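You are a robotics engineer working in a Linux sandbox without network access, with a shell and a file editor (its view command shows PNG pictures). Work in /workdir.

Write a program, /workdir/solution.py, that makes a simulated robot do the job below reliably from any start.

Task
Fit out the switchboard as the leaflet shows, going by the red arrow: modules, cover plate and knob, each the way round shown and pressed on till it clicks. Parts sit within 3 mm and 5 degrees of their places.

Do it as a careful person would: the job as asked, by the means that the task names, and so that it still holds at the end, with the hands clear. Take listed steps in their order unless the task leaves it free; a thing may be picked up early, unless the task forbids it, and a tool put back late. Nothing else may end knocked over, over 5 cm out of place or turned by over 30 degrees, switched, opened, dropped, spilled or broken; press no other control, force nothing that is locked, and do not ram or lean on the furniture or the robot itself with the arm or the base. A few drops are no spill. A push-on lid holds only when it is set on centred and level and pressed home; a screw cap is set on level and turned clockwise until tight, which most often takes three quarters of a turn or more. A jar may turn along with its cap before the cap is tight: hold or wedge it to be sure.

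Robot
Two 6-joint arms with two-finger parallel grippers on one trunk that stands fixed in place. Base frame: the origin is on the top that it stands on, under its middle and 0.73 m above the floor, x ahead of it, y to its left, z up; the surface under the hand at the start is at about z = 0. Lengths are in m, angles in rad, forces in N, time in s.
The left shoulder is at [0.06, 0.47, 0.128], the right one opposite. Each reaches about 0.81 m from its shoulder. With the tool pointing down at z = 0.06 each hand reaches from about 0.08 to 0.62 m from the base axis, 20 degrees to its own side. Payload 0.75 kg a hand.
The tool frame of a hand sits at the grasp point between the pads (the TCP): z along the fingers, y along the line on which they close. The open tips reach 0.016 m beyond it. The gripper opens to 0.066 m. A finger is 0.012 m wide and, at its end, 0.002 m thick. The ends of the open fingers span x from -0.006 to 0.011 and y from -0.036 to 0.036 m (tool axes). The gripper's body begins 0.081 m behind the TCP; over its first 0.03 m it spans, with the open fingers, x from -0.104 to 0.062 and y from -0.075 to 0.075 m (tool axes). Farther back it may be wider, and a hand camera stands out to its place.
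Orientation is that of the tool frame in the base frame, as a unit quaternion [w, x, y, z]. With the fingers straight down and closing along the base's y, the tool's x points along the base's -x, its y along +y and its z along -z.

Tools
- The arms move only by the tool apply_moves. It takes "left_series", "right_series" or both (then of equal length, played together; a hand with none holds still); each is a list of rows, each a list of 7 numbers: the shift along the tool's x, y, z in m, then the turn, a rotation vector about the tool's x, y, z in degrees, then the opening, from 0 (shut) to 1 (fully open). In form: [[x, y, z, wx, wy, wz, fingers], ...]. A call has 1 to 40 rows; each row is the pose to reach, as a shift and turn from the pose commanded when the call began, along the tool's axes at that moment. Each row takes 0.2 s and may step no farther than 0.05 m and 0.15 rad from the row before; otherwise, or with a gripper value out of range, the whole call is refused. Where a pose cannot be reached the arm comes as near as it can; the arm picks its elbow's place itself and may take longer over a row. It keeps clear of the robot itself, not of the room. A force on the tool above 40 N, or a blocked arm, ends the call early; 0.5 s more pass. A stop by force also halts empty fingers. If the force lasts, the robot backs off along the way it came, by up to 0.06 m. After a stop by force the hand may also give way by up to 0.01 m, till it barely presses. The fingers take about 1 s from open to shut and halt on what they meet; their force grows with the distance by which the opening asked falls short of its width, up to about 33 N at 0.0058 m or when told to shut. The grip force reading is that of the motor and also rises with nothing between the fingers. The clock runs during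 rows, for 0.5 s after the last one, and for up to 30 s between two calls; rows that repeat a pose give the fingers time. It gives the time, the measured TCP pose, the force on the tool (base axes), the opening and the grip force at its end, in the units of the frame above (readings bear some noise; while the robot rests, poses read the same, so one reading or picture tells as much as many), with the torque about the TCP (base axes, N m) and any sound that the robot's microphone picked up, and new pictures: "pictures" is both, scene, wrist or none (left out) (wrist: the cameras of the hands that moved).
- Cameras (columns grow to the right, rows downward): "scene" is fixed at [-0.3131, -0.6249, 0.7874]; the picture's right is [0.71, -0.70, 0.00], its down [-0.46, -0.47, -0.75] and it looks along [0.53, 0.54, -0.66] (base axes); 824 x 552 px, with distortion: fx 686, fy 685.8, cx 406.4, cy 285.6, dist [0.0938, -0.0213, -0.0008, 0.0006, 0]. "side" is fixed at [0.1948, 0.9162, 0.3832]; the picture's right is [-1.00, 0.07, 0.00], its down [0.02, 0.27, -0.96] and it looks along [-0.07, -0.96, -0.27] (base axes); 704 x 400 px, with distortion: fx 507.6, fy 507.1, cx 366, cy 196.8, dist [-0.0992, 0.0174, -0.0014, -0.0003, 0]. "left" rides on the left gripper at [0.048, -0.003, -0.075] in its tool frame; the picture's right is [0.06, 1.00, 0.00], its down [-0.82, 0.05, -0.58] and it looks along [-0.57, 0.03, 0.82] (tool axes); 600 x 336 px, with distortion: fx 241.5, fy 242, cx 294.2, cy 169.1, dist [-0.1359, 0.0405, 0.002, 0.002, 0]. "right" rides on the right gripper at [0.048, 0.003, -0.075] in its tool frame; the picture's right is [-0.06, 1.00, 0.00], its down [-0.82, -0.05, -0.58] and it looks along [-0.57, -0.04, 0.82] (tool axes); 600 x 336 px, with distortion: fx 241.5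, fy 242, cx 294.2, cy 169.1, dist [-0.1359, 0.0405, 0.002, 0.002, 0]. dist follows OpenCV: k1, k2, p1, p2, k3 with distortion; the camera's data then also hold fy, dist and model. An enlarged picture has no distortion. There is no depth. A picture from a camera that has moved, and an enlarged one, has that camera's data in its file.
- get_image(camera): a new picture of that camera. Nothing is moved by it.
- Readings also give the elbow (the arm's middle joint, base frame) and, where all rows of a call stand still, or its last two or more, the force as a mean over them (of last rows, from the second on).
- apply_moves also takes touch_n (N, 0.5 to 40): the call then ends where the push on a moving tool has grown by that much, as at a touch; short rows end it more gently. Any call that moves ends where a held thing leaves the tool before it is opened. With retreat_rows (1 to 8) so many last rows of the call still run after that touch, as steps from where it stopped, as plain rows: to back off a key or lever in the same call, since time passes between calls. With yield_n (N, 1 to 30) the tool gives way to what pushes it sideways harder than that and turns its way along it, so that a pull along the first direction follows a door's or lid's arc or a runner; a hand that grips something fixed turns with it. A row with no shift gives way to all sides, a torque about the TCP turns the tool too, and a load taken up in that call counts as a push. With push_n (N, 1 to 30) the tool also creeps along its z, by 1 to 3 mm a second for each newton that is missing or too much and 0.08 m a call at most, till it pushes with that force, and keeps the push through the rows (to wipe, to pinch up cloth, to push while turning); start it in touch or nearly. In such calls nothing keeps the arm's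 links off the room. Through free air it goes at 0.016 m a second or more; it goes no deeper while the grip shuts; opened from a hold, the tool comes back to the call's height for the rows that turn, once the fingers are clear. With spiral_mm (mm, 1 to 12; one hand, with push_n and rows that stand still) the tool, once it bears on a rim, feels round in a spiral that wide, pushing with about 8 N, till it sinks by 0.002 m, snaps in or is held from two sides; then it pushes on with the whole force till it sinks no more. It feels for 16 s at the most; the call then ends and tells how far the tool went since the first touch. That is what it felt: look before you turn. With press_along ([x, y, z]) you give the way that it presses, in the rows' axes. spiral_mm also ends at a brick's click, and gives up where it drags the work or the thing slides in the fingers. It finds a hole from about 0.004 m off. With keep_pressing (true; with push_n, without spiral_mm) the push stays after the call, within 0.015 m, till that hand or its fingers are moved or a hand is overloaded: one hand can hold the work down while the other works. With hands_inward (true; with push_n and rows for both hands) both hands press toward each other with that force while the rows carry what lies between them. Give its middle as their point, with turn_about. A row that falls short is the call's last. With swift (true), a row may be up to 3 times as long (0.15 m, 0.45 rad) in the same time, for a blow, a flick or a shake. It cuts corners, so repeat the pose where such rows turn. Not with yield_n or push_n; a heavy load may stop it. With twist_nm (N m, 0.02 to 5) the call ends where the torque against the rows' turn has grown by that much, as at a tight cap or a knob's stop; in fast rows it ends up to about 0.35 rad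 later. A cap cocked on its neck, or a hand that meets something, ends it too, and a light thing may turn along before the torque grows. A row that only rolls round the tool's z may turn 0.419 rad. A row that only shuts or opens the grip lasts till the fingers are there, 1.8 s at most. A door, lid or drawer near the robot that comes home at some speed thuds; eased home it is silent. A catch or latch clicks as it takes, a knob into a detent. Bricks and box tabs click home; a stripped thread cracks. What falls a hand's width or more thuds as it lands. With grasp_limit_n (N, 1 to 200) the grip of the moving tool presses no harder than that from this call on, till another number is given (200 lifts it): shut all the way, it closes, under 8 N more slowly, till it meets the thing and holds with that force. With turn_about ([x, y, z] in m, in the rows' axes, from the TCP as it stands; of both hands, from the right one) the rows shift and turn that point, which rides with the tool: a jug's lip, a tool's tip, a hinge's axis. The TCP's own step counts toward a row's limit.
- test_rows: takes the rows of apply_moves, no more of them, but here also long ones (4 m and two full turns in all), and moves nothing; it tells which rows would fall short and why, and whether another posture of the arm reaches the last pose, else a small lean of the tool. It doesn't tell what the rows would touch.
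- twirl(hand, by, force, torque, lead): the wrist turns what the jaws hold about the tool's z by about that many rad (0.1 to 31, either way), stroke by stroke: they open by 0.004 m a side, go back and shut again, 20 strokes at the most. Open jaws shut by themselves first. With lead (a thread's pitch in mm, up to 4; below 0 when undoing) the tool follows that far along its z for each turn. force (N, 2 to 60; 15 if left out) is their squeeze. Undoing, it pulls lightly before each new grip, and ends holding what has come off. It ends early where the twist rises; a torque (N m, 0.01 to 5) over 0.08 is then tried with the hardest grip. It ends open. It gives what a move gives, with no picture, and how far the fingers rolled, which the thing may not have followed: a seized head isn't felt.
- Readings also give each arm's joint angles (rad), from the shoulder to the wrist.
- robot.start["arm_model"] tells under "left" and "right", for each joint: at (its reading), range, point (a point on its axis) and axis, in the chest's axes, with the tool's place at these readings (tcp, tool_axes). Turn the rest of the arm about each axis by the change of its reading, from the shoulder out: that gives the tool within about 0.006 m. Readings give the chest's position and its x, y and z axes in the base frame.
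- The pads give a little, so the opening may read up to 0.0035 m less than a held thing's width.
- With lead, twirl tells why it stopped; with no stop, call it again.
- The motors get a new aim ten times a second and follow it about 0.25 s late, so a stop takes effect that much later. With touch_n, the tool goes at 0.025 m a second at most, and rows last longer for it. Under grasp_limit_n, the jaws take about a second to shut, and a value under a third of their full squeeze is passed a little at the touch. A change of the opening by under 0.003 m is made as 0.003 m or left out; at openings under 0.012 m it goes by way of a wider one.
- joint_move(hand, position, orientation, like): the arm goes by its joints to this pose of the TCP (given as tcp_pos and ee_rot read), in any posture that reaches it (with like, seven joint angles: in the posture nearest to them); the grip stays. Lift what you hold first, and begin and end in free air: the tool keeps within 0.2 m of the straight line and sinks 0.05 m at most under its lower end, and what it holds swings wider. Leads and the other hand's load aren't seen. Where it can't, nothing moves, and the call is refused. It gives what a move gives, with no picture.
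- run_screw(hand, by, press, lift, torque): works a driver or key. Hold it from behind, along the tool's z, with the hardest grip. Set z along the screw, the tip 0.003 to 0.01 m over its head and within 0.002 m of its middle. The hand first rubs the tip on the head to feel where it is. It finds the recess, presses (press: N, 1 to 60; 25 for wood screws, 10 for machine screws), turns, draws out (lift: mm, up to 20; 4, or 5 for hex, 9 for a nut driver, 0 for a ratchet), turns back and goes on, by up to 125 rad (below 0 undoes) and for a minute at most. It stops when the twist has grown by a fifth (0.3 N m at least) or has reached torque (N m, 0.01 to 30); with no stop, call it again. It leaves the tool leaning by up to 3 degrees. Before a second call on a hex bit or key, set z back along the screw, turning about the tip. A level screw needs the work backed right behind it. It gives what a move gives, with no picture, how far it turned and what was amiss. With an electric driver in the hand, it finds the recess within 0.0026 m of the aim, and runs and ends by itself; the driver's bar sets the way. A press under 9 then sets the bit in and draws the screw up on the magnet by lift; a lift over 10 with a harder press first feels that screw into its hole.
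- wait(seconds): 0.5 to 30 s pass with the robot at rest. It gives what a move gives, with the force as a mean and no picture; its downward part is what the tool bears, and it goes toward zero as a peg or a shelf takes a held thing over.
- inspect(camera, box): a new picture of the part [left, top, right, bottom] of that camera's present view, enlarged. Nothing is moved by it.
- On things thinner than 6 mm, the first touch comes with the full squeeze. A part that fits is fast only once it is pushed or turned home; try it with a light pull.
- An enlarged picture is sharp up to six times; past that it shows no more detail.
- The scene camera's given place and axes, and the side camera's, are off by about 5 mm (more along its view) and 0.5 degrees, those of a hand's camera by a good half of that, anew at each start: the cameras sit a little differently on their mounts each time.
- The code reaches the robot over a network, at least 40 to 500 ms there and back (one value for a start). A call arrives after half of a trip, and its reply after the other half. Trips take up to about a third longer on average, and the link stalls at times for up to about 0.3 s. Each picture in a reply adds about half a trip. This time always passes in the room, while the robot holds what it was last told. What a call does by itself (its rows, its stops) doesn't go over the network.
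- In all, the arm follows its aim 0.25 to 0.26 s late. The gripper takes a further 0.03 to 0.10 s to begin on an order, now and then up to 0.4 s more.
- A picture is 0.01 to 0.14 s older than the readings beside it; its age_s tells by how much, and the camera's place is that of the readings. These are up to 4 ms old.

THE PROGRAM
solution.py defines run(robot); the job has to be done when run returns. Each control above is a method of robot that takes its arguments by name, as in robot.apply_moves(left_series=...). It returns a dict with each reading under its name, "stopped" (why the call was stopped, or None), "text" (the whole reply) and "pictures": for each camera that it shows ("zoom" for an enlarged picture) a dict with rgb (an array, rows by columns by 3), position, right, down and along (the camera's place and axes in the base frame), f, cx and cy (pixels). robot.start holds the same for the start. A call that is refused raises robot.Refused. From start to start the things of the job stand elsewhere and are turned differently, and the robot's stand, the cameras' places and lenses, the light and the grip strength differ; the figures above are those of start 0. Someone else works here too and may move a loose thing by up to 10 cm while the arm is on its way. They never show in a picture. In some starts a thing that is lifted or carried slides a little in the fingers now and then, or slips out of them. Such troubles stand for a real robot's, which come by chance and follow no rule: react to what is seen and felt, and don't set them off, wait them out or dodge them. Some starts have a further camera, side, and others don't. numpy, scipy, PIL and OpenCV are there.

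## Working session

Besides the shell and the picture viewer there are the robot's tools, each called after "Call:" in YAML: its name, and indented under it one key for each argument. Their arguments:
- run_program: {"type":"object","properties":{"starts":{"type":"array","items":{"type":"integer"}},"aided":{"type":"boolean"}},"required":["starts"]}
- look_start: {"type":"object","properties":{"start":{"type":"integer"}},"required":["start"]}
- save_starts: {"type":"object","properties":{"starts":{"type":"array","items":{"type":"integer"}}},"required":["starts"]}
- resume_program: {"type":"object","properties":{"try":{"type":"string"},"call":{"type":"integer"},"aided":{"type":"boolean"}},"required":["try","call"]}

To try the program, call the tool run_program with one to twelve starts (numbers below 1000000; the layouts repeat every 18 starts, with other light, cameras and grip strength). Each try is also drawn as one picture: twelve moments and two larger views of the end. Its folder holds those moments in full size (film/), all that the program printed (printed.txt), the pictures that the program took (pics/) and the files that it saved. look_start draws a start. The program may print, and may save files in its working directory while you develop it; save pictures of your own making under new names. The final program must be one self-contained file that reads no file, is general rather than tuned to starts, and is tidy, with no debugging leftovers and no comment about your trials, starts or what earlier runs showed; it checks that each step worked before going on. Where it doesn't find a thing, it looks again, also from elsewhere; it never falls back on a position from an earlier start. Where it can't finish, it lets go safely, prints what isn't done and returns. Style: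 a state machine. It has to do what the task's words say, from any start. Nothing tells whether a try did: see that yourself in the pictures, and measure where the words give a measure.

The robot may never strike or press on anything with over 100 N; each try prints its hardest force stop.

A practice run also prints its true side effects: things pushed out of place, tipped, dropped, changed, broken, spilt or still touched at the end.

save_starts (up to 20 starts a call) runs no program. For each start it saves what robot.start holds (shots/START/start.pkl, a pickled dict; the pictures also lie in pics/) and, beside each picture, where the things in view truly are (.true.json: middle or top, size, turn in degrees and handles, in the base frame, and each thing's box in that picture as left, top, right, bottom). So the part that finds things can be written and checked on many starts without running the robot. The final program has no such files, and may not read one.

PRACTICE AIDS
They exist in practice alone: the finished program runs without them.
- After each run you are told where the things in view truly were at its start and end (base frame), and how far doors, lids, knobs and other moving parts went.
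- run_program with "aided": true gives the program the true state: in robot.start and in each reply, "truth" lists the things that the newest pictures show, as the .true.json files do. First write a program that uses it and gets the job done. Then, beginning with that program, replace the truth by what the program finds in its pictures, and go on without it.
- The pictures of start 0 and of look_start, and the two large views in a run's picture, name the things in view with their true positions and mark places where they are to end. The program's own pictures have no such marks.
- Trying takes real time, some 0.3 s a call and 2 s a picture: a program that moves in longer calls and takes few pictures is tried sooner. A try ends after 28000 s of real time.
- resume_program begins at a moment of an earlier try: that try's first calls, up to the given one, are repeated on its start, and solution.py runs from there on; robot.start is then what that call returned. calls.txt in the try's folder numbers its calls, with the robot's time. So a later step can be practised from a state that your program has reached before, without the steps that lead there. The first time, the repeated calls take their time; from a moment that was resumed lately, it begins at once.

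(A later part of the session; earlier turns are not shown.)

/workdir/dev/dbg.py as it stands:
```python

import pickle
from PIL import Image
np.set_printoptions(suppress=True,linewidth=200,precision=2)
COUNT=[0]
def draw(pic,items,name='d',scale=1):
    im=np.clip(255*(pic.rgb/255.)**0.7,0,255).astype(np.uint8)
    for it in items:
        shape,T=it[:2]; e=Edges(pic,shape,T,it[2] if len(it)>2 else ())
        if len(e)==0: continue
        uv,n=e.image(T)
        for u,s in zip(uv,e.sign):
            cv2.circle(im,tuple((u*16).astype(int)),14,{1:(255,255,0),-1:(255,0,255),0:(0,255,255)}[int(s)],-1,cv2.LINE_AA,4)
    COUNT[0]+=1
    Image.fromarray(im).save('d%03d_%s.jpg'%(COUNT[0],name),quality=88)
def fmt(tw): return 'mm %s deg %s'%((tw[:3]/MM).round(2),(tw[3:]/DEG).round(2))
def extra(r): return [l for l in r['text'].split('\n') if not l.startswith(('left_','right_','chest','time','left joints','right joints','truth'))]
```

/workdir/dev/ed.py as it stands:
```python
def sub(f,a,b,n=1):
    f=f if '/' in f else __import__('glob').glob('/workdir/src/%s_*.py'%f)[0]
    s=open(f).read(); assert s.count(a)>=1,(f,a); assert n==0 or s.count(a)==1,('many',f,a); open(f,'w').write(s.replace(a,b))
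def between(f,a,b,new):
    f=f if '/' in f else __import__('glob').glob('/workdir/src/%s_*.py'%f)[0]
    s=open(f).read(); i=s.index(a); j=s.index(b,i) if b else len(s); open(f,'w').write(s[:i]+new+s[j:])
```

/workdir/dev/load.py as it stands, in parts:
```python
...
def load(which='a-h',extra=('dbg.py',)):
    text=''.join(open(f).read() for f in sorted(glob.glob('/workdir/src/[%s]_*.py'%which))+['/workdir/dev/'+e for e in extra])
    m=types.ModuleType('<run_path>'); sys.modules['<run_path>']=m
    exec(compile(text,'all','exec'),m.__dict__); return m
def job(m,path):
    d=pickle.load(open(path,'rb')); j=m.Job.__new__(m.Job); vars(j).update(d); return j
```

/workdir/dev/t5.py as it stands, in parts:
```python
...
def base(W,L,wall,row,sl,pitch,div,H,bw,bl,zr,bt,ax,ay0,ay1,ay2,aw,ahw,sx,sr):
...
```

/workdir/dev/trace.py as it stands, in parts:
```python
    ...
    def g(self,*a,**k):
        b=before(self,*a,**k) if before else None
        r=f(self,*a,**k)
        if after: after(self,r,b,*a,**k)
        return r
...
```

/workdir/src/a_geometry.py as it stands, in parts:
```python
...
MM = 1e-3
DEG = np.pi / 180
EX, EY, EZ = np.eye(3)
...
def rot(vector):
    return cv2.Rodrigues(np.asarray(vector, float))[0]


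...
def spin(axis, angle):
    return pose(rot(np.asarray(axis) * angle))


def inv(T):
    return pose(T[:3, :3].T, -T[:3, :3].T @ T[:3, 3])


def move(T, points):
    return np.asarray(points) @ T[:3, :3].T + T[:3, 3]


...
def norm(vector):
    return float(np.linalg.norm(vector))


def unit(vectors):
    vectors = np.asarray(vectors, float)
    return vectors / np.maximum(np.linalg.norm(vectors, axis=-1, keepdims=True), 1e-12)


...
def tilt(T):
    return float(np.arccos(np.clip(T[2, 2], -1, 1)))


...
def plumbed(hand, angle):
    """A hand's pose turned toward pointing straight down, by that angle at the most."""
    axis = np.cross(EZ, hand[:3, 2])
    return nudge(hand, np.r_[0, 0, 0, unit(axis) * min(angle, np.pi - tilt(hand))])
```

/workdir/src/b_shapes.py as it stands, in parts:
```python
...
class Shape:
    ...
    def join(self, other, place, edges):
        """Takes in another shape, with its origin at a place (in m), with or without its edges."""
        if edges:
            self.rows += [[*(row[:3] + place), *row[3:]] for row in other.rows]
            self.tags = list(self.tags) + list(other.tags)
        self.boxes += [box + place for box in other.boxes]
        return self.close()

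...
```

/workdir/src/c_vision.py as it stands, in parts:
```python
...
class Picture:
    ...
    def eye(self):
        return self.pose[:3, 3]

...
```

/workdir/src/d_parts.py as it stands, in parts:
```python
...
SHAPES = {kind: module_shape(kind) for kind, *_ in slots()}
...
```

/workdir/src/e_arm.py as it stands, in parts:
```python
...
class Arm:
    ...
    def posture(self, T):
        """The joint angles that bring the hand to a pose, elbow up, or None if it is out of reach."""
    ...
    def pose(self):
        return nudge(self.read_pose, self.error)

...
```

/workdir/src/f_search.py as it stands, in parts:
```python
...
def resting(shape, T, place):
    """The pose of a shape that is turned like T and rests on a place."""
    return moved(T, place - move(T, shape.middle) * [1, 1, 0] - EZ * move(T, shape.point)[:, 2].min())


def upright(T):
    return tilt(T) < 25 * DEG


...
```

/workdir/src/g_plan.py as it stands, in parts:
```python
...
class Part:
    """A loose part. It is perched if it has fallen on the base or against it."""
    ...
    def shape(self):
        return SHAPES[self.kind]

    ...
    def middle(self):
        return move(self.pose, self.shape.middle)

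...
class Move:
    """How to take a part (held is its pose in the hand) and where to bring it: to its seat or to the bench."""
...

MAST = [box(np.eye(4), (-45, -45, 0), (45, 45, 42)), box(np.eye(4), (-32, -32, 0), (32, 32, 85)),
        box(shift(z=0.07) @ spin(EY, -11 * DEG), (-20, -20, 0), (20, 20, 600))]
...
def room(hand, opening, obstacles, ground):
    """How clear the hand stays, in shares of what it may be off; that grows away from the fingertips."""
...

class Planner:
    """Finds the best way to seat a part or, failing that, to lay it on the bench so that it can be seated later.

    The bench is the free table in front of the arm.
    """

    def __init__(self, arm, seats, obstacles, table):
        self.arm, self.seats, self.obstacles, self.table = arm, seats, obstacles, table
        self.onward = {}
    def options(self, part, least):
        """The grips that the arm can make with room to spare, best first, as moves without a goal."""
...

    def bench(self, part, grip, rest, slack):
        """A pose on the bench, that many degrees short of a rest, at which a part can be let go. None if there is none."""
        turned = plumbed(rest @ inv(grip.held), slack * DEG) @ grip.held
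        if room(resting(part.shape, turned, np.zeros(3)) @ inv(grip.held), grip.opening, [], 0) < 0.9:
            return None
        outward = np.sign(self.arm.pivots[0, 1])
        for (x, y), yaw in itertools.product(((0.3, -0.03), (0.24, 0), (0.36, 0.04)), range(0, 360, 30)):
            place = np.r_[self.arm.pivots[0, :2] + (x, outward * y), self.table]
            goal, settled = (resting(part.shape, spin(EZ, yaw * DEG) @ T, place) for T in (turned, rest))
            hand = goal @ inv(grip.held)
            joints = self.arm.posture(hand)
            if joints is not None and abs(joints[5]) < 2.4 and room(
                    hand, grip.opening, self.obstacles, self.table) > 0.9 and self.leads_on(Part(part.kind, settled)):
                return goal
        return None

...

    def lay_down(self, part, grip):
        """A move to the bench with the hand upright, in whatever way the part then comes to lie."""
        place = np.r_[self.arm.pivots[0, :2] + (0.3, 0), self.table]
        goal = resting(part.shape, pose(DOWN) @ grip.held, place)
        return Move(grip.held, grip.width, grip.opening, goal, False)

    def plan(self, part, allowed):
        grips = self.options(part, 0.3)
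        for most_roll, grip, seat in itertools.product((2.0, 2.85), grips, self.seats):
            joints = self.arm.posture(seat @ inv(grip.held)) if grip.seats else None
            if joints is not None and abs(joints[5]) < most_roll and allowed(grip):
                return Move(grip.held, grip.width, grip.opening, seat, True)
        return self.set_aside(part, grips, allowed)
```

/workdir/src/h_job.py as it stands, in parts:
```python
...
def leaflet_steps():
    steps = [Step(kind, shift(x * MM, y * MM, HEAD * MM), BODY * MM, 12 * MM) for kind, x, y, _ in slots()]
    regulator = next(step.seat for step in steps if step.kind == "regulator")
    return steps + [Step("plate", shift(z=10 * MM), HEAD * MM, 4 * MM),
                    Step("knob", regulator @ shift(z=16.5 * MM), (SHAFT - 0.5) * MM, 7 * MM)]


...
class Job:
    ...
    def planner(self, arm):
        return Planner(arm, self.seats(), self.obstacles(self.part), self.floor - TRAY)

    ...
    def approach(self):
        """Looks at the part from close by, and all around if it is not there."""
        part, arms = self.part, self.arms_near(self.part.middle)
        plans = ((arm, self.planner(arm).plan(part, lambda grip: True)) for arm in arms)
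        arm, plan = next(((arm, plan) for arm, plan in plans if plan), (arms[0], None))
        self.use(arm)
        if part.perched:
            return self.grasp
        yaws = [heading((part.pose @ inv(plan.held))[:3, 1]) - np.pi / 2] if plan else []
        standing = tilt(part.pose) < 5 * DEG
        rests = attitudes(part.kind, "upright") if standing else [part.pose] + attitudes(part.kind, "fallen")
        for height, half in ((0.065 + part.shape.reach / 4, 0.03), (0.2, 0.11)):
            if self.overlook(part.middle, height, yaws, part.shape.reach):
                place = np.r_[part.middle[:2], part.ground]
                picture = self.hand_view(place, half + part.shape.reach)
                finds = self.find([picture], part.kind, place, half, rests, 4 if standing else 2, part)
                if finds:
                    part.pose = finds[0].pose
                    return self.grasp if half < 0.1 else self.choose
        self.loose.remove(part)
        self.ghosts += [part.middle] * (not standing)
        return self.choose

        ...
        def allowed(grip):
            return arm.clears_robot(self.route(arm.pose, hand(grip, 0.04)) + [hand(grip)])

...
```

```bash
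cd /workdir; sed -n 420,640p src/h_job.py
```

```text
        self.travel(hand(grip, 0.04))
        for back in (0.04, 0.02):
            arm.settle(hand(grip, back), 3 * MM)
            fit = find_again(arm.look(frame_of(part, 12)), part.shape, part.pose, 12 * MM, [(self.assembly, self.base)])
            if fit.quality < 0.5:
                return self.lose if part.perched else self.choose
            part.pose = fit.pose
            change = gap(planned, hand(grip))
            if norm(change[:3]) > 20 * MM or norm(change[3:]) > 12 * DEG or arm.posture(hand(grip)) is None:
                return self.choose
        arm.settle(hand(grip), 1.2 * MM, 0.04)
        if norm(gap(arm.pose, hand(grip))[:3]) > 3.5 * MM:
            raise Trouble(f"the fingers do not get to the {part.kind}")
        arm.grip(0)
        self.move = grip
        if abs(arm.width + 1 * MM - grip.width) > 4 * MM:
            arm.grip(grip.opening)
            raise Trouble(f"the fingers missed the {part.kind}")
        arm.lift(20 * MM, 0.04)
        self.check_hold()
        part.perched = False
        return self.insert if grip.seats else self.set_down

    def let_go(self, opening):
        arm = self.arm
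        arm.go(arm.pose, 0.02, learn=False)
        self.part.pose = arm.pose @ self.move.held
        arm.grip(opening)
        self.move = None

    def set_down(self):
        """Puts the held part on the bench."""
        arm, grip = self.arm, self.move

        def hand(height):
            return moved(grip.goal, height * MM * EZ) @ inv(grip.held)

        self.travel(hand(25), 0.15)
        if self.holds():
            with contextlib.suppress(Trouble):
                self.check_hold()
        if not self.holds():
            raise Trouble(f"the {self.part.kind} is not in the fingers")
        arm.settle(hand(8), 2 * MM)
        for height in (0, -3, -6, -9):
            arm.go(hand(height), 0.02, 2, learn=False)
            if arm.pose[2, 3] - hand(height)[2, 3] > 3 * MM:
                break
        self.let_go(grip.opening)
        self.back_off()
        return self.resume

    def insert(self):
        """Leads the held part into its place. Where it lands on the rim, it is lifted and aimed anew."""
        arm, step, part, grip = self.arm, self.step, self.part, self.move

        def hand(height, aside=(0, 0)):
            return grip.goal @ shift(aside[0] * MM, aside[1] * MM, step.entry + height * MM) @ inv(grip.held)

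        def miss():
            """Where the part's foot is, in mm from the mouth of its place."""
            foot = move(inv(grip.goal) @ arm.pose @ grip.held, part.shape.low[2] * EZ)
            return (foot - (step.entry + part.shape.low[2]) * EZ) / MM

        def look(half):
            self.check_hold()
            self.fix([(part.shape, part.pose)], half)

        self.travel(hand(25), 0.15)
        look(20 * MM)
        for attempt, aside in enumerate(np.multiply(FEELERS, 3 if part.kind == "plate" else 1)):
            arm.descend(hand(6), 1.0 if attempt == 0 else 0.5)
            look(0)
            for _ in range(3):
                arm.descend(hand(4), 0.6)
                if norm(miss()[:2]) < (0.9 if part.kind == "plate" else 0.6):
                    break
            arm.descend(hand(-4, aside))
            if miss()[2] > -2:
                arm.sink(hand(-6, aside))
            if miss()[2] < -2 and (part.kind != "plate" or self.check_hold() < 2 * DEG):
                break
            arm.lift(12 * MM, 0.04)
            self.check_hold()
        else:
            raise Trouble(f"the {part.kind} does not go in")
        if step.led > 4 * MM:
            arm.sink(hand(-step.led / MM, miss()))
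        self.let_go(grip.width + (4 if part.kind == "plate" else 7) * MM)
        arm.lift(20 * MM, 0.04)
        return self.press

    def press_on(self, step, off, most):
        """Presses on a part with growing force until it clicks; returns whether it did."""
        arm, clicks = self.arm, self.robot.clicks
        raised = {"switch": 2.4, "indicator": 3.1}.get(step.kind, 0) * MM
        top = self.hand_on(moved(self.base @ step.seat, off + raised * EZ))
        arm.grip(31 * MM if step.kind == "regulator" else 0)
        arm.descend(moved(top, 4 * MM * EZ), 0.8)
        for force in (2, 7, 12, 16, 20, 24, 27, 30):
            arm.push(top, force)
            if self.robot.clicks > clicks or force >= most or arm.force[2] > 33:
                break
        arm.push(top, 0)
        arm.lift(15 * MM, 0.05)
        return self.robot.clicks > clicks

    def press(self):
        """Presses the next part home, and sees that it sits. If it lies askew, it is taken up again."""
        step, part = self.step, self.part
        clicked = self.robot.clicks - self.robot.pops > len(self.fitted)
        for presses in range(4):
            seen = self.at_seat()
            if seen is None:
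                print(f"the {step.kind} is not in its seat")
                return self.lose
            off = gap(self.base @ step.seat, seen)
            if norm(off[:2]) > 2.5 * MM or abs(off[5]) > (4.5 if clicked else 3) * DEG:
                break
            if off[2] < (2 if clicked else 0.6 if presses > 1 else -9) * MM:
                self.assembly.join(part.shape, step.seat[:3, 3], edges=step.kind != "plate")
                self.fitted.append(self.steps.pop(0))
                self.loose.remove(part)
                self.part, self.setbacks, self.rounds, self.ghosts = None, 0, 0, []
                self.plan_search()
                return self.choose
            if presses < 3:
                if step.kind == "plate":
                    self.hover(step)
                clicked |= self.press_on(step, off[:3], 30)
        part.pose, part.perched, self.setbacks = seen, True, self.setbacks + 1
        return self.resume

    def secure(self):
        """Presses on each fitted part again, since one of them was heard to come loose."""
        pops = self.robot.pops
        for step in reversed(self.fitted):
            self.hover(step)
            self.press_on(step, 0.5 * MM * EZ, 27 if step.kind == "plate" else 20)
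        self.pops = pops
        return self.choose

    def lose(self):
        """Forgets where the part is, except for where to look first."""
        self.loose.remove(self.part)
        self.plan_search(self.part.middle)
        self.part, self.ghosts, self.setbacks = None, [], self.setbacks + 1
        return self.resume

    def recover(self):
        """Gets clear after a step that failed, and finds out where to go on."""
        arm, grip, part = self.arm, self.move, self.part
        self.setbacks += 1
        if self.setbacks > MOST_SETBACKS + 5:
            return self.stop
        if grip:
            part.pose = arm.pose @ grip.held
        arm.drive(arm.order)
        self.back_off()
        if grip and self.holds():
            planner = self.planner(arm)
            self.move = planner.set_aside(part, [grip], lambda grip: True) or planner.lay_down(part, grip)
            return self.set_down
        self.move = None
        arm.grip(FULL_WIDTH)
        if part is None or part not in self.loose or isinstance(self.trouble, BaseLost):
            return self.resume
        if upright(part.pose) and norm(gap(part.pose, self.seats()[0])[:2]) < 30 * MM and (grip or not part.perched):
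            return self.press
        return self.lose if grip or part.perched else self.resume

    def resume(self):
        """Goes on with empty hands."""
        trouble, self.trouble = self.trouble, None
        if self.setbacks > MOST_SETBACKS:
            return self.give_up
        if self.base is None:
            return self.get_ready
        return self.find_base if isinstance(trouble, BaseLost) else self.choose

    def give_up(self):
        self.setbacks = max(self.setbacks, MOST_SETBACKS + 1)
        return self.finish

    def finish(self):
        self.arm.opening = FULL_WIDTH
        self.park()
        return self.stop

    def stop(self):
        if self.steps:
            print("not done:", ", ".join(step.kind for step in self.steps))


def run(robot):
    job = Job(robot)
    state = job.get_ready
    while state:
        try:
            state = state()
        except (Trouble, robot.Refused) as trouble:
            print(trouble)
            job.trouble, state = trouble, job.recover
```

```bash
cd /workdir; cat src/a_geometry.py src/d_parts.py; cat dev/t20.py dev/load.py dev/ed.py
```

```text
import contextlib
import copy
import functools
import itertools
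import re
from collections import Counter
from dataclasses import dataclass

import cv2
import numpy as np
from scipy.ndimage import gaussian_filter1d
from scipy.spatial.transform import Rotation

MM = 1e-3
DEG = np.pi / 180
EX, EY, EZ = np.eye(3)


# ---------------------------------------------------------------- geometry

def rot(vector):
    return cv2.Rodrigues(np.asarray(vector, float))[0]


def rotvec(matrix):
    return Rotation.from_matrix(matrix).as_rotvec()


def pose(turn=None, place=(0, 0, 0)):
    T = np.eye(4)
    if turn is not None:
        T[:3, :3] = turn
    T[:3, 3] = place
    return T


def shift(x=0.0, y=0.0, z=0.0):
    return pose(place=(x, y, z))


def spin(axis, angle):
    return pose(rot(np.asarray(axis) * angle))


def inv(T):
    return pose(T[:3, :3].T, -T[:3, :3].T @ T[:3, 3])


def move(T, points):
    return np.asarray(points) @ T[:3, :3].T + T[:3, 3]


def moved(T, by):
    """T shifted by a vector in the frame that it is given in."""
    return pose(T[:3, :3], T[:3, 3] + by)


def nudge(T, twist):
    """T shifted and turned about its own origin, along the outer frame's axes."""
    return pose(rot(twist[3:]) @ T[:3, :3], T[:3, 3] + twist[:3])


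def gap(start, end):
    """The twist for which nudge(start, twist) is end."""
    return np.r_[end[:3, 3] - start[:3, 3], rotvec(end[:3, :3] @ start[:3, :3].T)]


def norm(vector):
    return float(np.linalg.norm(vector))


def unit(vectors):
    vectors = np.asarray(vectors, float)
    return vectors / np.maximum(np.linalg.norm(vectors, axis=-1, keepdims=True), 1e-12)


def dots(a, b):
    return np.einsum("...i,...i->...", a, b)


def wrap(angle):
    return (angle + np.pi) % (2 * np.pi) - np.pi


def heading(vector):
    return float(np.arctan2(vector[1], vector[0]))


def angle_about(axis, start, end):
    """The turn about an axis that brings one vector round to another."""
    return float(np.arctan2(np.linalg.det([axis, start, end]), start @ end - (axis @ start) * (axis @ end)))


def tilt(T):
    return float(np.arccos(np.clip(T[2, 2], -1, 1)))


def level(T):
    return pose(rot(EZ * heading(T[:3, 0])), T[:3, 3])


def plumbed(hand, angle):
    """A hand's pose turned toward pointing straight down, by that angle at the most."""
    axis = np.cross(EZ, hand[:3, 2])
    return nudge(hand, np.r_[0, 0, 0, unit(axis) * min(angle, np.pi - tilt(hand))])


# ------------------------------------------------------------------- parts

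PITCH, ROW, HEAD, BODY, LENGTH = 22.6, 37.0, 12.0, 18.0, 45.0
ROWS = ((ROW, (("switch", 1), ("switch", 1), ("switch", 1), ("switch", 1), ("regulator", 2))),
        (-ROW, (("indicator", 1), ("socket", 2), ("charger", 2), ("blank", 1))))
DECK_HEIGHT = 55.5
SHAFT = 11.0


def slots():
    """Kind, middle and width in pitches of each slot, in the leaflet's order."""
    for y, row in ROWS:
        x = -3 * PITCH
        for kind, width in row:
            yield kind, x + width * PITCH / 2, y, width
            x += width * PITCH


def base_shape():
    """The origin is the middle of the deck."""
    shape = Shape("base", 4.0)
    shape.rectangle(0, 0, 160.3, 140.3, 0, +1, 1.0, "rim")
    shape.block(166.1, 146.1, -33.7, 0, 0.8, -1, 0.7, "box")
    shape.block(249.6, 209.4, -DECK_HEIGHT, -33.7, 2.3, 0, 0.5, "board")
    for _, x, y, width in slots():
        shape.rectangle(x, y, width * PITCH - 3.25, 37.4, 0, +1, 1.0, "slot")
    arrow = ((-4.8, -25), (4.8, -25), (4.8, 0), (13.3, 0), (0, 25.2), (-13.3, 0), (-4.8, 0))
    shape.polygon([(x - 108, y, -33.6) for x, y in arrow], 0, 1.0, "arrow")
    for x in (-60, 60):
        shape.circle(x, 0, 3.4, 0.5, -1, 0.3, "screw")
    return shape.close()


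def module_shape(kind):
    """The origin is the middle of the head's top face."""
    shape = Shape(kind, 2.0)
    width = PITCH * (2 if kind in ("regulator", "socket", "charger") else 1)
    shape.block(width - 0.62, LENGTH, -HEAD, 0, 1.0, 0 if kind in ("charger", "blank") else -1, 1.0, "head")
    shape.block(width - 4.65, 35.85, -HEAD - BODY, -HEAD, 0.3, 0, 0.7, "body", skip_top=True)
    neck = [np.array([i * (width - 4.65) / 2, j * 17.9, -HEAD]) for i, j in CORNERS]
    for start, end in zip(neck, np.roll(neck, -1, 0)):
        shape.line(start, end, EZ, unit(np.cross(end - start, EZ)), +1, 0.2 if kind == "charger" else 1.0, "neck")
    if kind == "switch":
        def on_rocker(x, y, lift=0.0):
            return x, y, 2.35 - 0.069 * y + lift
        shape.solid((-9.3, -19.7, 0), (9.3, 0, 2.3))
        shape.solid((-9.3, 0, 0), (9.3, 19.7, 1.0))
        shape.polygon([on_rocker(9.35 * i, 19.8 * j) for i, j in CORNERS], -1, 0.2, "rocker")
        shape.polygon([on_rocker(5.92 * i, 14.08 + 2.95 * j, 0.2) for i, j in CORNERS], +1, 1.5, "mark")
    elif kind == "indicator":
        shape.block(14.8, 27.8, 0, 3.1, 1.4, 0, 1.0, "mark")
    elif kind == "socket":
        for x, y, radius in ((0, 12.55, 4.62), (-8.9, -9, 3.78), (8.9, -9, 3.78)):
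            shape.circle(x, y, radius, 0.35, +1, 1.5, "mark")
    elif kind == "charger":
        for y in (-9, 9):
            shape.rectangle(0, y, 17.2, 8.2, 0.6, -1, 1.5, "mark")
    elif kind == "regulator":
        for i, j in itertools.product((-1, 1), repeat=2):
            shape.circle(16.05 * i, 9.4 * j, 1.38, 0.1, +1, 0.7, "dot")
        shape.polygon([(0, 15, 0.1), (3.4, 21.35, 0.1), (-3.4, 21.35, 0.1)], +1, 2.0, "mark")
        shape.solid((-3, -3, 0), (3, 3, SHAFT))
    return shape.close()


def plate_shape():
    """The origin is the middle of the top face. From close by, only its far end tells how far along it lies."""
    shape = Shape("plate", 3.0)
    shape.slides = (0, 4, -4, 8, -8, 12, -12, 16, -16)
    half_x, half_y = 68.5, 23.6
    frames = ((0, 92, 82, 1), (ROW, half_x, half_y, -1), (-ROW, half_x, half_y, -1))
    for (y, width, length, outward), (z, face) in itertools.product(frames, ((0, EZ), (-10, -EZ))):
        corners = [np.array([i * width, y + j * length, z]) for i, j in CORNERS]
        for start, end in zip(corners, np.roll(corners, -1, 0)):
            out = outward * unit(np.cross(end - start, EZ))
            shape.line(start, end, out, face, 0, 1 + abs(out[0]), "edge", out, 0.6)
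            if outward < 0 and z == 0 and out[0]:
                shape.line(start, end, EZ, out, 0, 0.7, "crease")
    for low, high in ((-82, -ROW - half_y), (half_y - ROW, ROW - half_y), (ROW + half_y, 82)):
        shape.solid((-91.7, low + 0.3, -9.7), (91.7, high - 0.3, -0.3))
    for low, high in ((-92, -half_x), (half_x, 92)):
        shape.solid((low + 0.3, -81.7, -9.7), (high - 0.3, 81.7, -0.3))
    return shape.close()


def knob_shape():
    """The origin is the middle of the top face."""
    shape = Shape("knob", 1.5)
    for angle in np.arange(56) * 2 * np.pi / 56:
        out = np.array([np.cos(angle), np.sin(angle), 0])
        for z, face in ((0, EZ), (-16, -EZ)):
            shape.add(13.4 * out + z * EZ, np.cross(EZ, out), out, face, +1, 1.0, "rim", out, 0.8)
    shape.rectangle(0, 7.26, 2.7, 10.8, 0.65, -1, 2.0, "mark")
    for x, y in ((12.3, 5), (9.4, 9.4), (5, 12.3)):
        shape.solid((-x, -y, -15.7), (x, y, -0.3))
    return shape.close()


def leaflet_shape():
    """The origin is the middle of its foot."""
    shape = Shape("leaflet", 8.0)
    shape.polygon([(-210, 0, 0), (210, 0, 0), (210, 303, 0), (-210, 303, 0)], 0)
    return shape.close()


def finger_shape(width):
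    """The origin is midway between the fingers' ends, the axes are the tool's."""
    shape = Shape("fingers", 1.5)
    half = width / 2 / MM
    for k in (-1, 1):
        near, far = (4.93, k * (half - 0.07), 0), (-4.93, k * (half - 0.07), 0)
        shape.line(near, far, EZ, (1, 0, -1), +1)
        shape.line(far, (-17.64, k * (half + 3.48), -35), (-1, -k, 0), (1, 0, -1), +1)
        shape.line((4.93, k * (half + 1.89), 0), (9.34, k * (half + 11.51), -22), (1, k, 1), (1, 0, -1), +1)
    return shape.close()


def hide_fingers(picture, hand, width):
    """Marks the fingers of a hand as blind in a picture from its camera."""
    half = width / 2 / MM
    outlines = ([(-5, 0, 0), (5, 0, 0), (5, 2, 0), (15, 24, -50), (-30, 60, -70), (-30, 7, -70)],
                [(26, 5, -60), (26, 60, -60), (-30, 120, -70), (-30, 7, -70)])
    for k, outline in itertools.product((-1, 1), outlines):
        corners = (np.array(outline, float) + half * EY) * [MM, k * MM, MM]
        points = np.concatenate([np.linspace(a, b, 8) for a, b in zip(corners, np.roll(corners, -1, 0))])
        cv2.fillPoly(picture.blind, [np.round(picture.project(move(hand, points))).astype(np.int32)], 1.0)
    size = 2 * int(2 + picture.focal[0] * 0.006) + 1
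    picture.blind = cv2.dilate(picture.blind, np.ones((size, size), np.uint8))


SHAPES = {kind: module_shape(kind) for kind, *_ in slots()}
SHAPES.update(plate=plate_shape(), knob=knob_shape(), leaflet=leaflet_shape())
from load import *
m=load(); globals().update({k:v for k,v in vars(m).items() if not k.startswith('__')})
for path in sys.argv[1:]:
    j=job(m,path); part=j.part; print(path,part.kind,part.pose.round(3)[:3],part.perched)
    for b,lo,hi in j.fixtures[3:]: print('leaflet',inv(b)[:3,3].round(3),lo,hi)
    for arm in j.arms:
        P=j.planner(arm); n=0;r=0;cl=[]
        for hand,width,seating,cost in grips(part):
            n+=1
            if arm.posture(hand) is not None: r+=1; cl.append(round(room(hand,width+0.008,P.obstacles,P.table),1))
        opts=P.options(part,0.3); print(arm.side,n,r,sorted(cl)[::-1][:12],len(opts))
        for o in opts[:8]: H=part.pose@inv(o.held); print('    ',o.width,H[:3,2].round(2),H[:3,1].round(2))
        g=P.plan(part,lambda g:True); print('  plan',g and (g.seats,g.goal[:3,3].round(3),round(tilt(g.goal)/DEG)))
import sys,types,pickle,glob,numpy as np
def load(which='a-h',extra=('dbg.py',)):
    text=''.join(open(f).read() for f in sorted(glob.glob('/workdir/src/[%s]_*.py'%which))+['/workdir/dev/'+e for e in extra])
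    m=types.ModuleType('<run_path>'); sys.modules['<run_path>']=m
    exec(compile(text,'all','exec'),m.__dict__); return m
def job(m,path):
    d=pickle.load(open(path,'rb')); j=m.Job.__new__(m.Job); vars(j).update(d); return j
def sub(f,a,b,n=1):
    f=f if '/' in f else __import__('glob').glob('/workdir/src/%s_*.py'%f)[0]
    s=open(f).read(); assert s.count(a)>=1,(f,a); assert n==0 or s.count(a)==1,('many',f,a); open(f,'w').write(s.replace(a,b))
def between(f,a,b,new):
    f=f if '/' in f else __import__('glob').glob('/workdir/src/%s_*.py'%f)[0]
    s=open(f).read(); i=s.index(a); j=s.index(b,i) if b else len(s); open(f,'w').write(s[:i]+new+s[j:])
```

```bash
cd /workdir; cat src/e_arm.py src/f_search.py
```

```text
# --------------------------------------------------------------------- arm

JOINTS = [0, 1, 3, 4, 5, 6]
TIP = shift(3 * MM, 0, 16.5 * MM)
DOWN = np.diag([-1.0, 1.0, -1.0])
FULL_WIDTH = 66 * MM
JOINT_STIFFNESS = np.array([54.0, 330, 285, 12.5, 46, 12.5])
RUN_UP = np.array([0.02, 0, 0, -0.044, 0, 0.03])


class Trouble(Exception):
    """A step did not go as planned."""


class BaseLost(Trouble):
    """The base is not where it was."""


class Listener:
    """The robot's controls, with a count of the sounds that their replies tell of."""

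    def __init__(self, robot):
        self.robot, self.start, self.heard = robot, robot.start, Counter()

    def __getattr__(self, name):
        def control(**arguments):
            reply = getattr(self.robot, name)(**arguments)
            for line in reply["text"].splitlines():
                if line.startswith("heard"):
                    self.heard.update(re.findall("[a-z]+", line))
            return reply
        return control

    @property
    def clicks(self):
        return self.heard["snap"]

    @property
    def pops(self):
        return self.heard["pop"]


class Arm:
    """One arm with its camera. Poses are those of the point between the fingertips, in the tool's axes.

    The joints rest beside their order by a sag and by their friction, and the hand lies beside its
    reading by an error. Both are learnt on the way.
    """

    def __init__(self, robot, side):
        self.robot, self.side = robot, side
        model = robot.start["arm_model"][side]
        chest = pose(np.transpose(robot.start["chest axes"]), robot.start["chest position"])
        self.zero = np.array(model["at"])[JOINTS]
        self.limits = np.array(model["range"])[JOINTS]
        self.pivots = move(chest, model["point"])[JOINTS]
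        self.axes = unit(np.array(model["axis"])[JOINTS]) @ chest[:3, :3].T
        self.zero_pose = chest @ pose(Rotation.from_matrix(np.transpose(model["tool_axes"])).as_matrix(),
                                      model["tcp"]) @ TIP
        self.error, self.sag = np.zeros(6), np.zeros(6)
        self.take(robot.start)
        self.order = self.joints
        self.opening = self.width
        self.lens = Picture(robot.start["pictures"][side])
        self.mount = inv(self.lens.pose) @ self.read_pose

    def forward(self, joints):
        """The hand's pose at these joint angles, and its Jacobian."""
        T, axes, pivots = np.eye(4), [], []
        for axis, pivot, angle in zip(self.axes, self.pivots, joints - self.zero):
            axes.append(T[:3, :3] @ axis)
            pivots.append(move(T, pivot))
            turn = rot(axis * angle)
            T = T @ pose(turn, pivot - turn @ pivot)
        T = T @ self.zero_pose
        return T, np.r_[np.cross(axes, T[:3, 3] - pivots).T, np.transpose(axes)]

    def solve(self, T, joints):
        for _ in range(40):
            here, jacobian = self.forward(joints)
            miss = gap(here, T)
            if np.abs(miss).max() < 1e-6:
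                return joints
            step = np.linalg.solve(jacobian.T @ jacobian + 1e-7 * np.eye(6), jacobian.T @ miss)
            joints = joints + step * min(1, 0.5 / np.abs(step).max())
        return None

    def posture(self, T):
        """The joint angles that bring the hand to a pose, elbow up, or None if it is out of reach."""
        axes, (shoulder, elbow, wrist) = self.axes, self.pivots[[1, 2, 4]]
        motion = nudge(T, -self.error) @ inv(self.zero_pose)
        target, upper, fore = move(motion, wrist) - shoulder, elbow - shoulder, wrist - elbow
        cosine = (target @ target - upper @ upper - fore @ fore) / (2 * norm(upper) * norm(fore))
        if abs(cosine) > 0.98:
            return None
        swing = angle_about(axes[0], wrist - shoulder, target)
        bend = np.arccos(cosine) - angle_about(axes[2], upper, fore)
        pitch = angle_about(axes[1], upper + rot(axes[2] * bend) @ fore, rot(axes[0] * -swing) @ target)
        rest = (rot(axes[0] * swing) @ rot(axes[1] * (pitch + bend))).T @ motion[:3, :3]
        nod = np.arccos(np.clip(axes[3] @ rest @ axes[5], -1, 1)) - angle_about(axes[4], axes[3], axes[5])
        twist = angle_about(axes[3], rot(axes[4] * nod) @ axes[5], rest @ axes[5])
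        roll = angle_about(axes[5], axes[4], (rot(axes[3] * twist) @ rot(axes[4] * nod)).T @ rest @ axes[4])
        joints = wrap(self.zero + (swing, pitch, bend, twist, nod, roll))
        inside = (joints > self.limits[:, 0] + 0.06) & (joints < self.limits[:, 1] - 0.06)
        return joints if inside.all() and joints[4] > 0.25 and abs(joints[3]) < 1.7 else None

    def take(self, reply):
        """Keeps the readings of a reply."""
        def reading(name):
            return reply[f"{self.side}_{name}"]
        turn = Rotation.from_quat(np.roll(reading("ee_rot"), -1)).as_matrix()
        self.read_pose = pose(turn, reading("tcp_pos")) @ TIP
        self.joints = self.solve(self.read_pose, np.array(reading("joint angles"))[JOINTS])
        self.width = reading("width")
        self.force = np.array(reply.get(f"{self.side}_mean force") or reading("ft_force"))
        self.reply = reply

    @property
    def pose(self):
        return nudge(self.read_pose, self.error)

    def friction(self, joints):
        """How far each joint trails its order on the move."""
        reach = norm((self.forward(joints)[0][:3, 3] - self.pivots[0])[:2])
        return np.array([2.7, 2 + 19 * reach, 6, 4, 3, 3]) * 1e-3

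    def reach(self, T):
        joints = self.posture(T)
        if joints is None:
            raise Trouble("a pose is out of reach")
        return joints

    def path(self, start, end, shares):
        """Poses with the fingertips on a straight line, while the hand turns as the joints allow."""
        first, last = self.forward(start)[0][:3, 3], self.forward(end)[0][:3, 3]
        return [pose(self.forward(start + share * (end - start))[0][:3, :3], first + share * (last - first))
                for share in shares]

    def rows(self, path):
        origin, rows = TIP @ inv(self.forward(self.order)[0]), []
        for T in path:
            step = origin @ T @ inv(TIP)
            rows.append([*step[:3, 3].tolist(), *np.degrees(rotvec(step[:3, :3])).tolist(),
                         float(np.clip(self.opening / FULL_WIDTH, 0, 1))])
        return {f"{self.side}_series": rows}

    def drive(self, order, speed=0.2, rest=1):
        """Brings the order to these joint angles."""
        start = self.order
        sketch = self.path(start, order, np.linspace(0, 1, 9))
        travel, turning = (8 * max(norm(gap(a, b)[part]) for a, b in zip(sketch, sketch[1:]))
                           for part in (slice(3), slice(3, 6)))
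        count = int(1.25 * max(travel / (0.2 * speed), turning / 0.135, (travel + 0.02 * turning) / 0.045)) + 1
        shares = np.arange(1, count + 1) / count
        shares = np.r_[shares - 0.25 * np.sin(2 * np.pi * shares) / (2 * np.pi), np.ones(rest)]
        for at in range(0, len(shares), 30):
            part = shares[at:at + 30]
            path = self.path(start, order, part)
            self.take(self.robot.apply_moves(**self.rows(path)))
            if self.reply["stopped"]:
                self.order = self.joints
                raise Trouble(self.reply["stopped"])
            self.order = self.solve(path[-1], start + part[-1] * (order - start))

    def go(self, T, speed=0.2, rest=1, learn=True):
        """A move through free air; without learn it may end in a touch."""
        joints, before = self.reach(T), self.joints
        friction = self.friction(joints)
        self.drive(joints + self.sag + friction * np.tanh((joints - before) / 0.002), speed, rest)
        if learn:
            travel, lag = self.joints - before, self.order - self.joints
            self.sag = np.where(np.abs(travel) > 0.003, 0.3 * self.sag + 0.7 * (lag - friction * np.sign(travel)),
                                np.clip(self.sag, lag - 1.3 * friction, lag + 1.3 * friction))

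    def settle(self, T, tolerance, speed=0.05):
        """Goes to a pose, and corrects a few times until the fingertips are that near to it."""
        for _ in range(4):
            self.go(T, speed)
            if norm(gap(self.pose, T)[:3]) < tolerance:
                break

    def lead(self, T):
        """The joints at a pose, and by how much their friction holds them back as the hand comes down to it."""
        joints = self.reach(T)
        way = np.where(RUN_UP == 0, np.sign(joints - self.reach(moved(T, 0.02 * EZ))), np.sign(RUN_UP))
        return joints, self.friction(joints) * way

    def descend(self, T, learn=0.0):
        """Comes straight down to a pose. Each joint takes the same run-up each time, so the move repeats."""
        joints, drag = self.lead(T)
        top = self.reach(moved(T, 34 * MM * EZ)) + self.sag
        self.drive(top + np.where(RUN_UP == 0, -drag, drag), 0.08, 0)
        self.drive(top - drag - RUN_UP, 0.1, 0)
        self.drive(self.reach(moved(T, 24 * MM * EZ)) + self.sag + drag, 0.03, 0)
        self.drive(joints + self.sag + drag, 0.03)
        self.sag = self.sag + learn * (joints - self.joints)

    def sink(self, T):
        """Goes on down to a pose, after descend."""
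        joints, drag = self.lead(T)
        self.drive(joints + self.sag + drag, 0.02)

    def push(self, T, force):
        """Leans straight down on a pose with about that force."""
        joints, drag = self.lead(T)
        torques = -force * self.forward(joints)[1][2]
        self.drive(joints + self.sag + drag * (RUN_UP == 0) + torques / JOINT_STIFFNESS, 0.02, 2)

    def lift(self, height, speed=0.1):
        self.go(moved(self.pose, height * EZ), speed)

    def grip(self, opening):
        self.opening = opening
        self.drive(self.order)

    def clears_robot(self, poses):
        """Whether the robot lets the hand go through these poses."""
        joints = [self.order] + [self.posture(T) for T in poses]
        if any(posture is None for posture in joints):
            return False
        path = [T for a, b in zip(joints, joints[1:]) for T in self.path(a, b, (0.25, 0.5, 0.75, 1))]
        return "fall short" not in self.robot.test_rows(**self.rows(path))["text"]

    def look(self, points, at_fingers=False):
        """A picture from the hand, enlarged to just hold these points."""
        self.lens.pose = self.pose @ inv(self.mount)
        picture = enlarge(self.robot, self.side, self.lens, points)
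        if not at_fingers:
            hide_fingers(picture, self.pose, self.width)
        return picture

    def find_mount(self):
        """Finds where the open fingers lie before the camera."""
        shape = finger_shape(self.width)
        picture = self.look(move(self.pose, shape.point), at_fingers=True)
        fit = Fit([picture], shape, self.pose, stiffness(3, 0.4), (5, 4, 3, 2, 1.5, 1, 0.6, 0.5))
        if fit.quality > 0.6:
            self.mount = inv(picture.pose) @ fit.pose
        return fit.quality > 0.6


def enlarge(robot, camera, lens, points):
    """An enlarged picture that holds these points; lens is a whole picture from the camera's present pose."""
    uv = np.clip(lens.project(points), 0, lens.size)
    span = np.clip((np.ptp(uv, axis=0) / lens.size).max(), 1 / 7, 1) * lens.size
    corner = np.clip((uv.min(axis=0) + uv.max(axis=0) - span) / 2, 0, lens.size - span)
    reply = robot.inspect(camera=camera, box=[int(v) for v in (*corner, *(corner + span))])
    picture = Picture(reply["pictures"]["zoom"])
    picture.pose = lens.pose
    return picture


def around(T, half):
    """The corners of a box about a pose; its half sizes are in mm."""
    return move(T, np.array(list(itertools.product((-1, 1), repeat=3))) * half * MM)


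# ------------------------------------------------------------------ search

SETTLE = (3, 2, 1.5, 1, 0.7, 0.5)
LEAFLET_SLOPE = 61 * DEG
LOOKALIKES = dict(switch=2, regulator=4, socket=4, charger=4, knob=18, base=2)


def attitudes(kind, how):
    """The ways that a part may rest: "upright", "fallen" on something flat, or "anyhow"."""
    if how == "upright":
        tilts = [(0, 0)]
    elif kind == "plate":
        tilts = [(0, 0)] + [(angle, way) for angle in (10, 20, 30)[:1 if how == "fallen" else 3]
                            for way in range(0, 180, 45)]
    elif kind == "knob":
        tilts = [(angle, 90) for angle in range(0, 181, 90 if how == "fallen" else 15)]
    elif how == "fallen":
        tilts = [(0, 0), (83, 90), (100, 90), (115, 90), (76, 0), (90, 0), (180, 0)]
    else:
        tilts = [(angle, way) for angle in (0, 20, 40, 60, 82, 100, 120, 140, 160, 180)
                 for way in np.linspace(0, 180, max(1, 2 * round(4 * np.sin(angle * DEG))), endpoint=False)]
    return [spin(rot(EZ * way * DEG) @ EX, angle * DEG) for angle, way in tilts]


def resting(shape, T, place):
    """The pose of a shape that is turned like T and rests on a place."""
    return moved(T, place - move(T, shape.middle) * [1, 1, 0] - EZ * move(T, shape.point)[:, 2].min())


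def upright(T):
    return tilt(T) < 25 * DEG


def plausible(pictures, kind, fit, others):
    """Whether a fit shows that kind of part, and that way round."""
    if fit.seen < 0.55 or fit.quality < 0.55:
        return False
    if kind in ("plate", "base"):
        return fit.quality > 0.62
    if not upright(fit.pose) or len(pictures) > 1:
        return fit.quality > 0.6 and np.mean([shading(picture, kind, fit.pose, others) for picture in pictures]) > 0.75
    if kind != "blank":
        return (fit.share("mark") or 0) > 0.55
    colours = pictures[0].colours(move(fit.pose, np.mgrid[-7:8:2, -18:19:2, 0:1].reshape(3, -1).T * MM))
    levels, tint = colours.mean(axis=1) + 10, colours.mean(axis=0) + 10
    return levels.min() > 0.68 * levels.max() and tint.min() > 0.7 * tint.max()


def shading(picture, kind, T, others):
    """The share of a part's faces that look as they should: without colour, the body dark and the head light."""
    shape, eye = SHAPES[kind], move(inv(T), picture.eye)
    grid = np.mgrid[-2:3, -2:3, -2:3].reshape(3, -1).T * 0.35
    colours = []
    for low, high in shape.boxes[:2]:
        shares = np.concatenate([np.where(axis, np.sign(eye - low), grid)[grid @ axis == 0] for axis in np.eye(3)
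                                 if abs(unit(eye - (low + high) / 2) @ axis) > 0.25])
        points = (low + high) / 2 + shares * (high - low) / 2
        points = move(T, points[~hidden(eye, points, [] if kind == "knob" else shape.boxes)])
        colours.append(picture.colours(points[picture.clear(points, others)]) + 10)
    both = np.concatenate(colours)
    if len(both) < 8:
        return 0.75
    good, levels = both.min(axis=1) > 0.6 * both.max(axis=1), both.mean(axis=1)
    if kind in ("charger", "knob"):
        good &= levels < 130
    elif min(map(len, colours)) > 4:
        head, body = (np.median(shades.mean(axis=1)) for shades in colours)
        good &= np.r_[levels[:len(colours[0])] > 1.3 * body, levels[len(colours[0]):] < head / 1.3]
    return float(good.mean())


def ranged(plans, eye, shape, T):
    """The score and pose of a shape at that distance along an eye's ray at which it suits all plans best."""
    shifts = np.outer(np.arange(-30, 31, 2) * MM, (T[:3, 3] - eye) / (T[2, 3] - eye[2]))
    scores = np.mean([plan.scores(shape, T, shifts) for plan in plans], axis=0)
    return scores.max(), moved(T, shifts[scores.argmax()])


def search(pictures, shape, place, half, rests, count=3, taken=(), others=()):
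    """Fits of such parts that rest within half of a place and not at the taken points, best first.

    With several pictures the parts may also lie higher or lower than the place.
    """
    kind, step = shape.kind, 1.5 * MM if shape.reach < 0.05 else 3 * MM
    yaws = np.linspace(0, 2 * np.pi, 4 * max(8, int(0.5 * min(shape.reach, 0.11) / step)), endpoint=False)
    plane = shift(place[0], place[1], resting(shape, np.eye(4), place)[2, 3])
    plans = [Plan(picture, plane, half + 1.6 * shape.reach + 0.03 * (len(pictures) > 1), step) for picture in pictures]
    finds = []
    for rest, plan in itertools.product(rests, plans):
        poses = [resting(shape, spin(EZ, yaw) @ rest, place) for yaw in yaws]
        for score, T in plan.sweep(shape, poses, half, count, taken):
            finds.append(ranged(plans, plan.eye, shape, T) if len(plans) > 1 else (score, T))
    finds.sort(key=lambda find: -find[0])
    loose = len(rests) > 1 or kind == "plate"
    hold = stiffness(8, 15) if loose else stiffness((8, 8, 4), 2)
    fits = [Fit(pictures, shape, T, hold, (step / MM * 3,) * 2 * loose + SETTLE, others, 200)
            for _, T in finds[:count + len(rests) // 2]]
    turns = [spin(EZ, turn) for turn in np.linspace(0, 2 * np.pi, LOOKALIKES.get(kind, 1), endpoint=False)]
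    fits = [best_fit(Fit(pictures, shape, fit.pose @ turn, hold, SETTLE[2:], others, 200) for turn in turns)
            for fit in fits if fit.quality > 0.4]
    return sorted((fit for fit in fits if plausible(pictures, kind, fit, others)), key=lambda fit: -fit.quality)


def find_again(picture, shape, T, half, others=()):
    """The best fit of a shape that lies within half of its pose T, across the line of sight."""
    hold = stiffness(6, 3)
    best = best_fit(Fit([picture], shape, T @ shift(slide * MM), hold, SETTLE, others) for slide in shape.slides)
    if best.quality > 0.8 or not half:
        return best
    middle, axes = move(T, shape.middle), picture.pose[:3, :3]
    facing = pose(rot(np.cross(axes[:, 2], unit(middle - picture.eye))) @ axes, middle)
    step = 1.2 * MM if shape.reach < 0.05 else 2.5 * MM
    plan = Plan(picture, facing, half + 1.6 * shape.reach, step)
    poses = [T @ spin(EZ, k * 2 * step / shape.reach) for k in range(-3, 4)]
    return best_fit([best] + [Fit([picture], shape, found, hold, SETTLE, others)
                              for _, found in plan.sweep(shape, poses, half, 3)])


def find_leaflet(picture, base):
    """The leaflet's pose; it stands behind the board and leans back. None if it is not seen."""
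    shape = SHAPES["leaflet"]
    feet = [base @ shift(0, y, -DECK_HEIGHT * MM) @ spin(EX, LEAFLET_SLOPE) for y in np.arange(0.12, 0.3, 0.02)]
    plan = Plan(picture, feet[len(feet) // 2], 0.55, 4 * MM)
    fits = [Fit([picture], shape, T, stiffness((20, 20, 3), (1, 1, 3)), (10, 7, 5, 4, 3))
            for foot in feet for _, T in plan.sweep(shape, [foot], 0.08, 1)]
    fits = [fit for fit in fits if fit.quality > 0.6]
    return best_fit(fits).pose if fits else None
```

```bash
cd /workdir/dev; cat > /tmp/e1.py <<'EOF'
from ed import *
between('g','    def bench(self','    def lay_down','''    def bench(self, part, grip, rest, slack, later):
        """A pose on the bench, slack degrees short of a rest, that is so many later moves from upright; or None."""
        turned = plumbed(rest @ inv(grip.held), slack * DEG) @ grip.held
        if room(resting(part.shape, turned, np.zeros(3)) @ inv(grip.held), grip.opening, [], 0) < 0.9:
            return None
        outward = np.sign(self.arm.pivots[0, 1])
        for (x, y), yaw in itertools.product(((0.3, -0.03), (0.24, 0), (0.36, 0.04)), range(0, 360, 30)):
            place = np.r_[self.arm.pivots[0, :2] + (x, outward * y), self.table]
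            goal, settled = (resting(part.shape, spin(EZ, yaw * DEG) @ T, place) for T in (turned, rest))
            hand = goal @ inv(grip.held)
            joints = self.arm.posture(hand)
            if joints is not None and abs(joints[5]) < 2.4 and room(
                    hand, grip.opening, self.obstacles, self.table) > 0.9 and (
                    not later or self.leads_on(Part(part.kind, settled), later)):
                return goal
        return None

    def leads_on(self, part, moves):
        """Whether a part on the bench can be stood upright in so many moves."""
        key = part.pose.round(3).tobytes()
        if key not in self.onward:
            self.onward[key] = self.set_aside(part, self.options(part, 0.9), moves=moves) is not None
        return self.onward[key]

    def set_aside(self, part, grips, allowed=lambda grip: True, moves=3):
        """A move to the bench: upright if that can be, else on the part's side or end, else upside down."""
        for later in range(1 if part.kind == "plate" else moves):
            for slack, grip in itertools.product(SLACKS[later] + (25,) * (part.kind == "knob"), grips):
                for rest in rests(part.kind, grip, later):
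                    goal = self.bench(part, grip, rest, slack, later)
                    if goal is not None and allowed(grip):
                        return Move(grip.held, grip.width, grip.opening, goal, False)
        return None

''')
sub('g','''class Planner:''','''def rests(kind, grip, moves):
    """The attitudes in which a gripped part may be laid down, if it then takes so many moves to stand it upright."""
    if moves != 1:
        return [spin(EX, moves * np.pi / 2)]
    if kind == "knob":
        return [spin(grip.held[int(abs(grip.held[1, 2]) < 0.5), :3], angle * DEG) for angle in (90, -90)]
    return [spin(axis, way * angle * DEG) for axis, angle in ((EY, 83), (EX, 76)) for way in (1, -1)]


class Planner:''')
sub('g','''MAST = [box''','''SLACKS = ((0, 5, 10), (0, 12), (0, 10))
MAST = [box''')
sub('g','def plan(self, part, allowed):','def plan(self, part, allowed=lambda grip: True):')
sub('h','self.planner(arm).plan(part, lambda grip: True)','self.planner(arm).plan(part)')
sub('h','planner.set_aside(part, [grip], lambda grip: True)','planner.set_aside(part, [grip])')
EOF
cp /tmp/e1.py e1.py; python3 e1.py; rm e1.py
cat > t20.py <<'EOF'
from load import *
import time
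m=load(); globals().update({k:v for k,v in vars(m).items() if not k.startswith('__')})
def chain(j,part):
    for arm in j.arms:
        p=Part(part.kind,part.pose.copy()); out=[]
        for k in range(5):
            t=time.time(); P=j.planner(arm); g=P.plan(p)
            if g is None: out.append('NONE %.1fs'%(time.time()-t)); break
            H0=p.pose@inv(g.held); H1=g.goal@inv(g.held)
            out.append('[w%.0f lean%.0f>%.0f tilt%.0f %.1fs]'%(g.width/MM,180-tilt(H0)/DEG,180-tilt(H1)/DEG,tilt(g.goal)/DEG,time.time()-t))
            if g.seats: out.append('SEAT'); break
            cands=[r for l in range(3) for r in rests(p.kind,g,l)]
            r=max(cands,key=lambda r:r[2,:3]@g.goal[2,:3])
            a=np.cross(g.goal[:3,:3]@r[2,:3],EZ); R=rot(unit(a)*np.arcsin(min(1,norm(a))))
            p.pose=resting(p.shape,pose(R@g.goal[:3,:3]),np.r_[move(g.goal,p.shape.middle)[:2],P.table])
        print('  ',arm.side,' '.join(out))
if __name__=='__main__':
  for path in sys.argv[1:]:
    j=job(m,path); part=j.part; print(path,part.kind,part.middle.round(3),round(tilt(part.pose)/DEG),part.perched)
    chain(j,part)
EOF
python3 t20.py /workdir/runs/023_start0/job0200.pkl $(ls /workdir/runs/023_start5/job*|tail -1)
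```

```text
/workdir/runs/023_start0/job0200.pkl switch [0.37 0.04 0.03] 104 False
   left [w18 lean0>28 tilt76 0.6s] [w22 lean30>46 tilt0 0.2s] [w45 lean0>0 tilt0 0.2s] SEAT
   right [w18 lean0>28 tilt76 0.2s] [w22 lean30>46 tilt0 0.1s] [w45 lean0>0 tilt0 0.2s] SEAT
/workdir/runs/023_start5/job0281.pkl indicator [0.16 0.11 0.04] 179 True
   left [w18 lean50>43 tilt88 0.4s] [w22 lean30>46 tilt0 0.1s] [w45 lean0>0 tilt0 0.1s] SEAT
   right [w36 lean10>11 tilt180 0.5s] [w36 lean37>48 tilt95 0.3s] [w45 lean30>53 tilt0 0.1s] [w45 lean0>0 tilt0 0.2s] SEAT
```

```bash
cd /workdir/dev; cat > t21.py <<'EOF'
from t20 import *
j=job(m,'/workdir/runs/023_start0/job0200.pkl'); j.loose=[]; j.part=None
rng=np.random.default_rng(int(sys.argv[1]))
bad=0;n=0
while n<70:
    kind=rng.choice(['switch','switch','socket','regulator','knob'])
    x,y=rng.uniform(0.02,0.36),rng.uniform(-0.3,0.3)
    loc=np.abs(move(inv(j.base),[x,y,0])[:2])
    if (loc<(0.083,0.073)).all(): z=j.base[2,3]
    elif (loc<(0.105,0.095)).all(): continue
    elif (loc<(0.125,0.105)).all(): z=j.base[2,3]-0.0337
    elif (loc<(0.15,0.13)).all(): continue
    else: z=j.floor
    if np.hypot(x,y)<0.1: continue
    rest=[np.eye(4),spin(EY,83*DEG),spin(EY,-83*DEG),spin(EX,76*DEG),spin(EX,-76*DEG),spin(EX,np.pi)][rng.integers(6)]
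    if kind=='knob': rest=[np.eye(4),spin(EX,np.pi/2),spin(EX,np.pi)][rng.integers(3)]
    T=resting(SHAPES[kind],spin(EZ,rng.uniform(0,6.28))@rest,np.array([x,y,z]))
    j.steps=[s for s in leaflet_steps() if s.kind==kind]
    part=Part(kind,T); n+=1; t=time.time()
    ok=[j.planner(a).plan(part) is not None for a in j.arms]
    if not any(ok) or time.time()-t>6: bad+=1; print(kind,part.middle.round(3),round(tilt(T)/DEG),ok,[len(j.planner(a).options(part,0.3)) for a in j.arms],'%.1fs'%(time.time()-t))
print(bad,n)
EOF
(python3 t21.py 1 > /tmp/o1 &) ; python3 t21.py 2; sleep 5; cat /tmp/o1
```

```text
0 70
0 70
```

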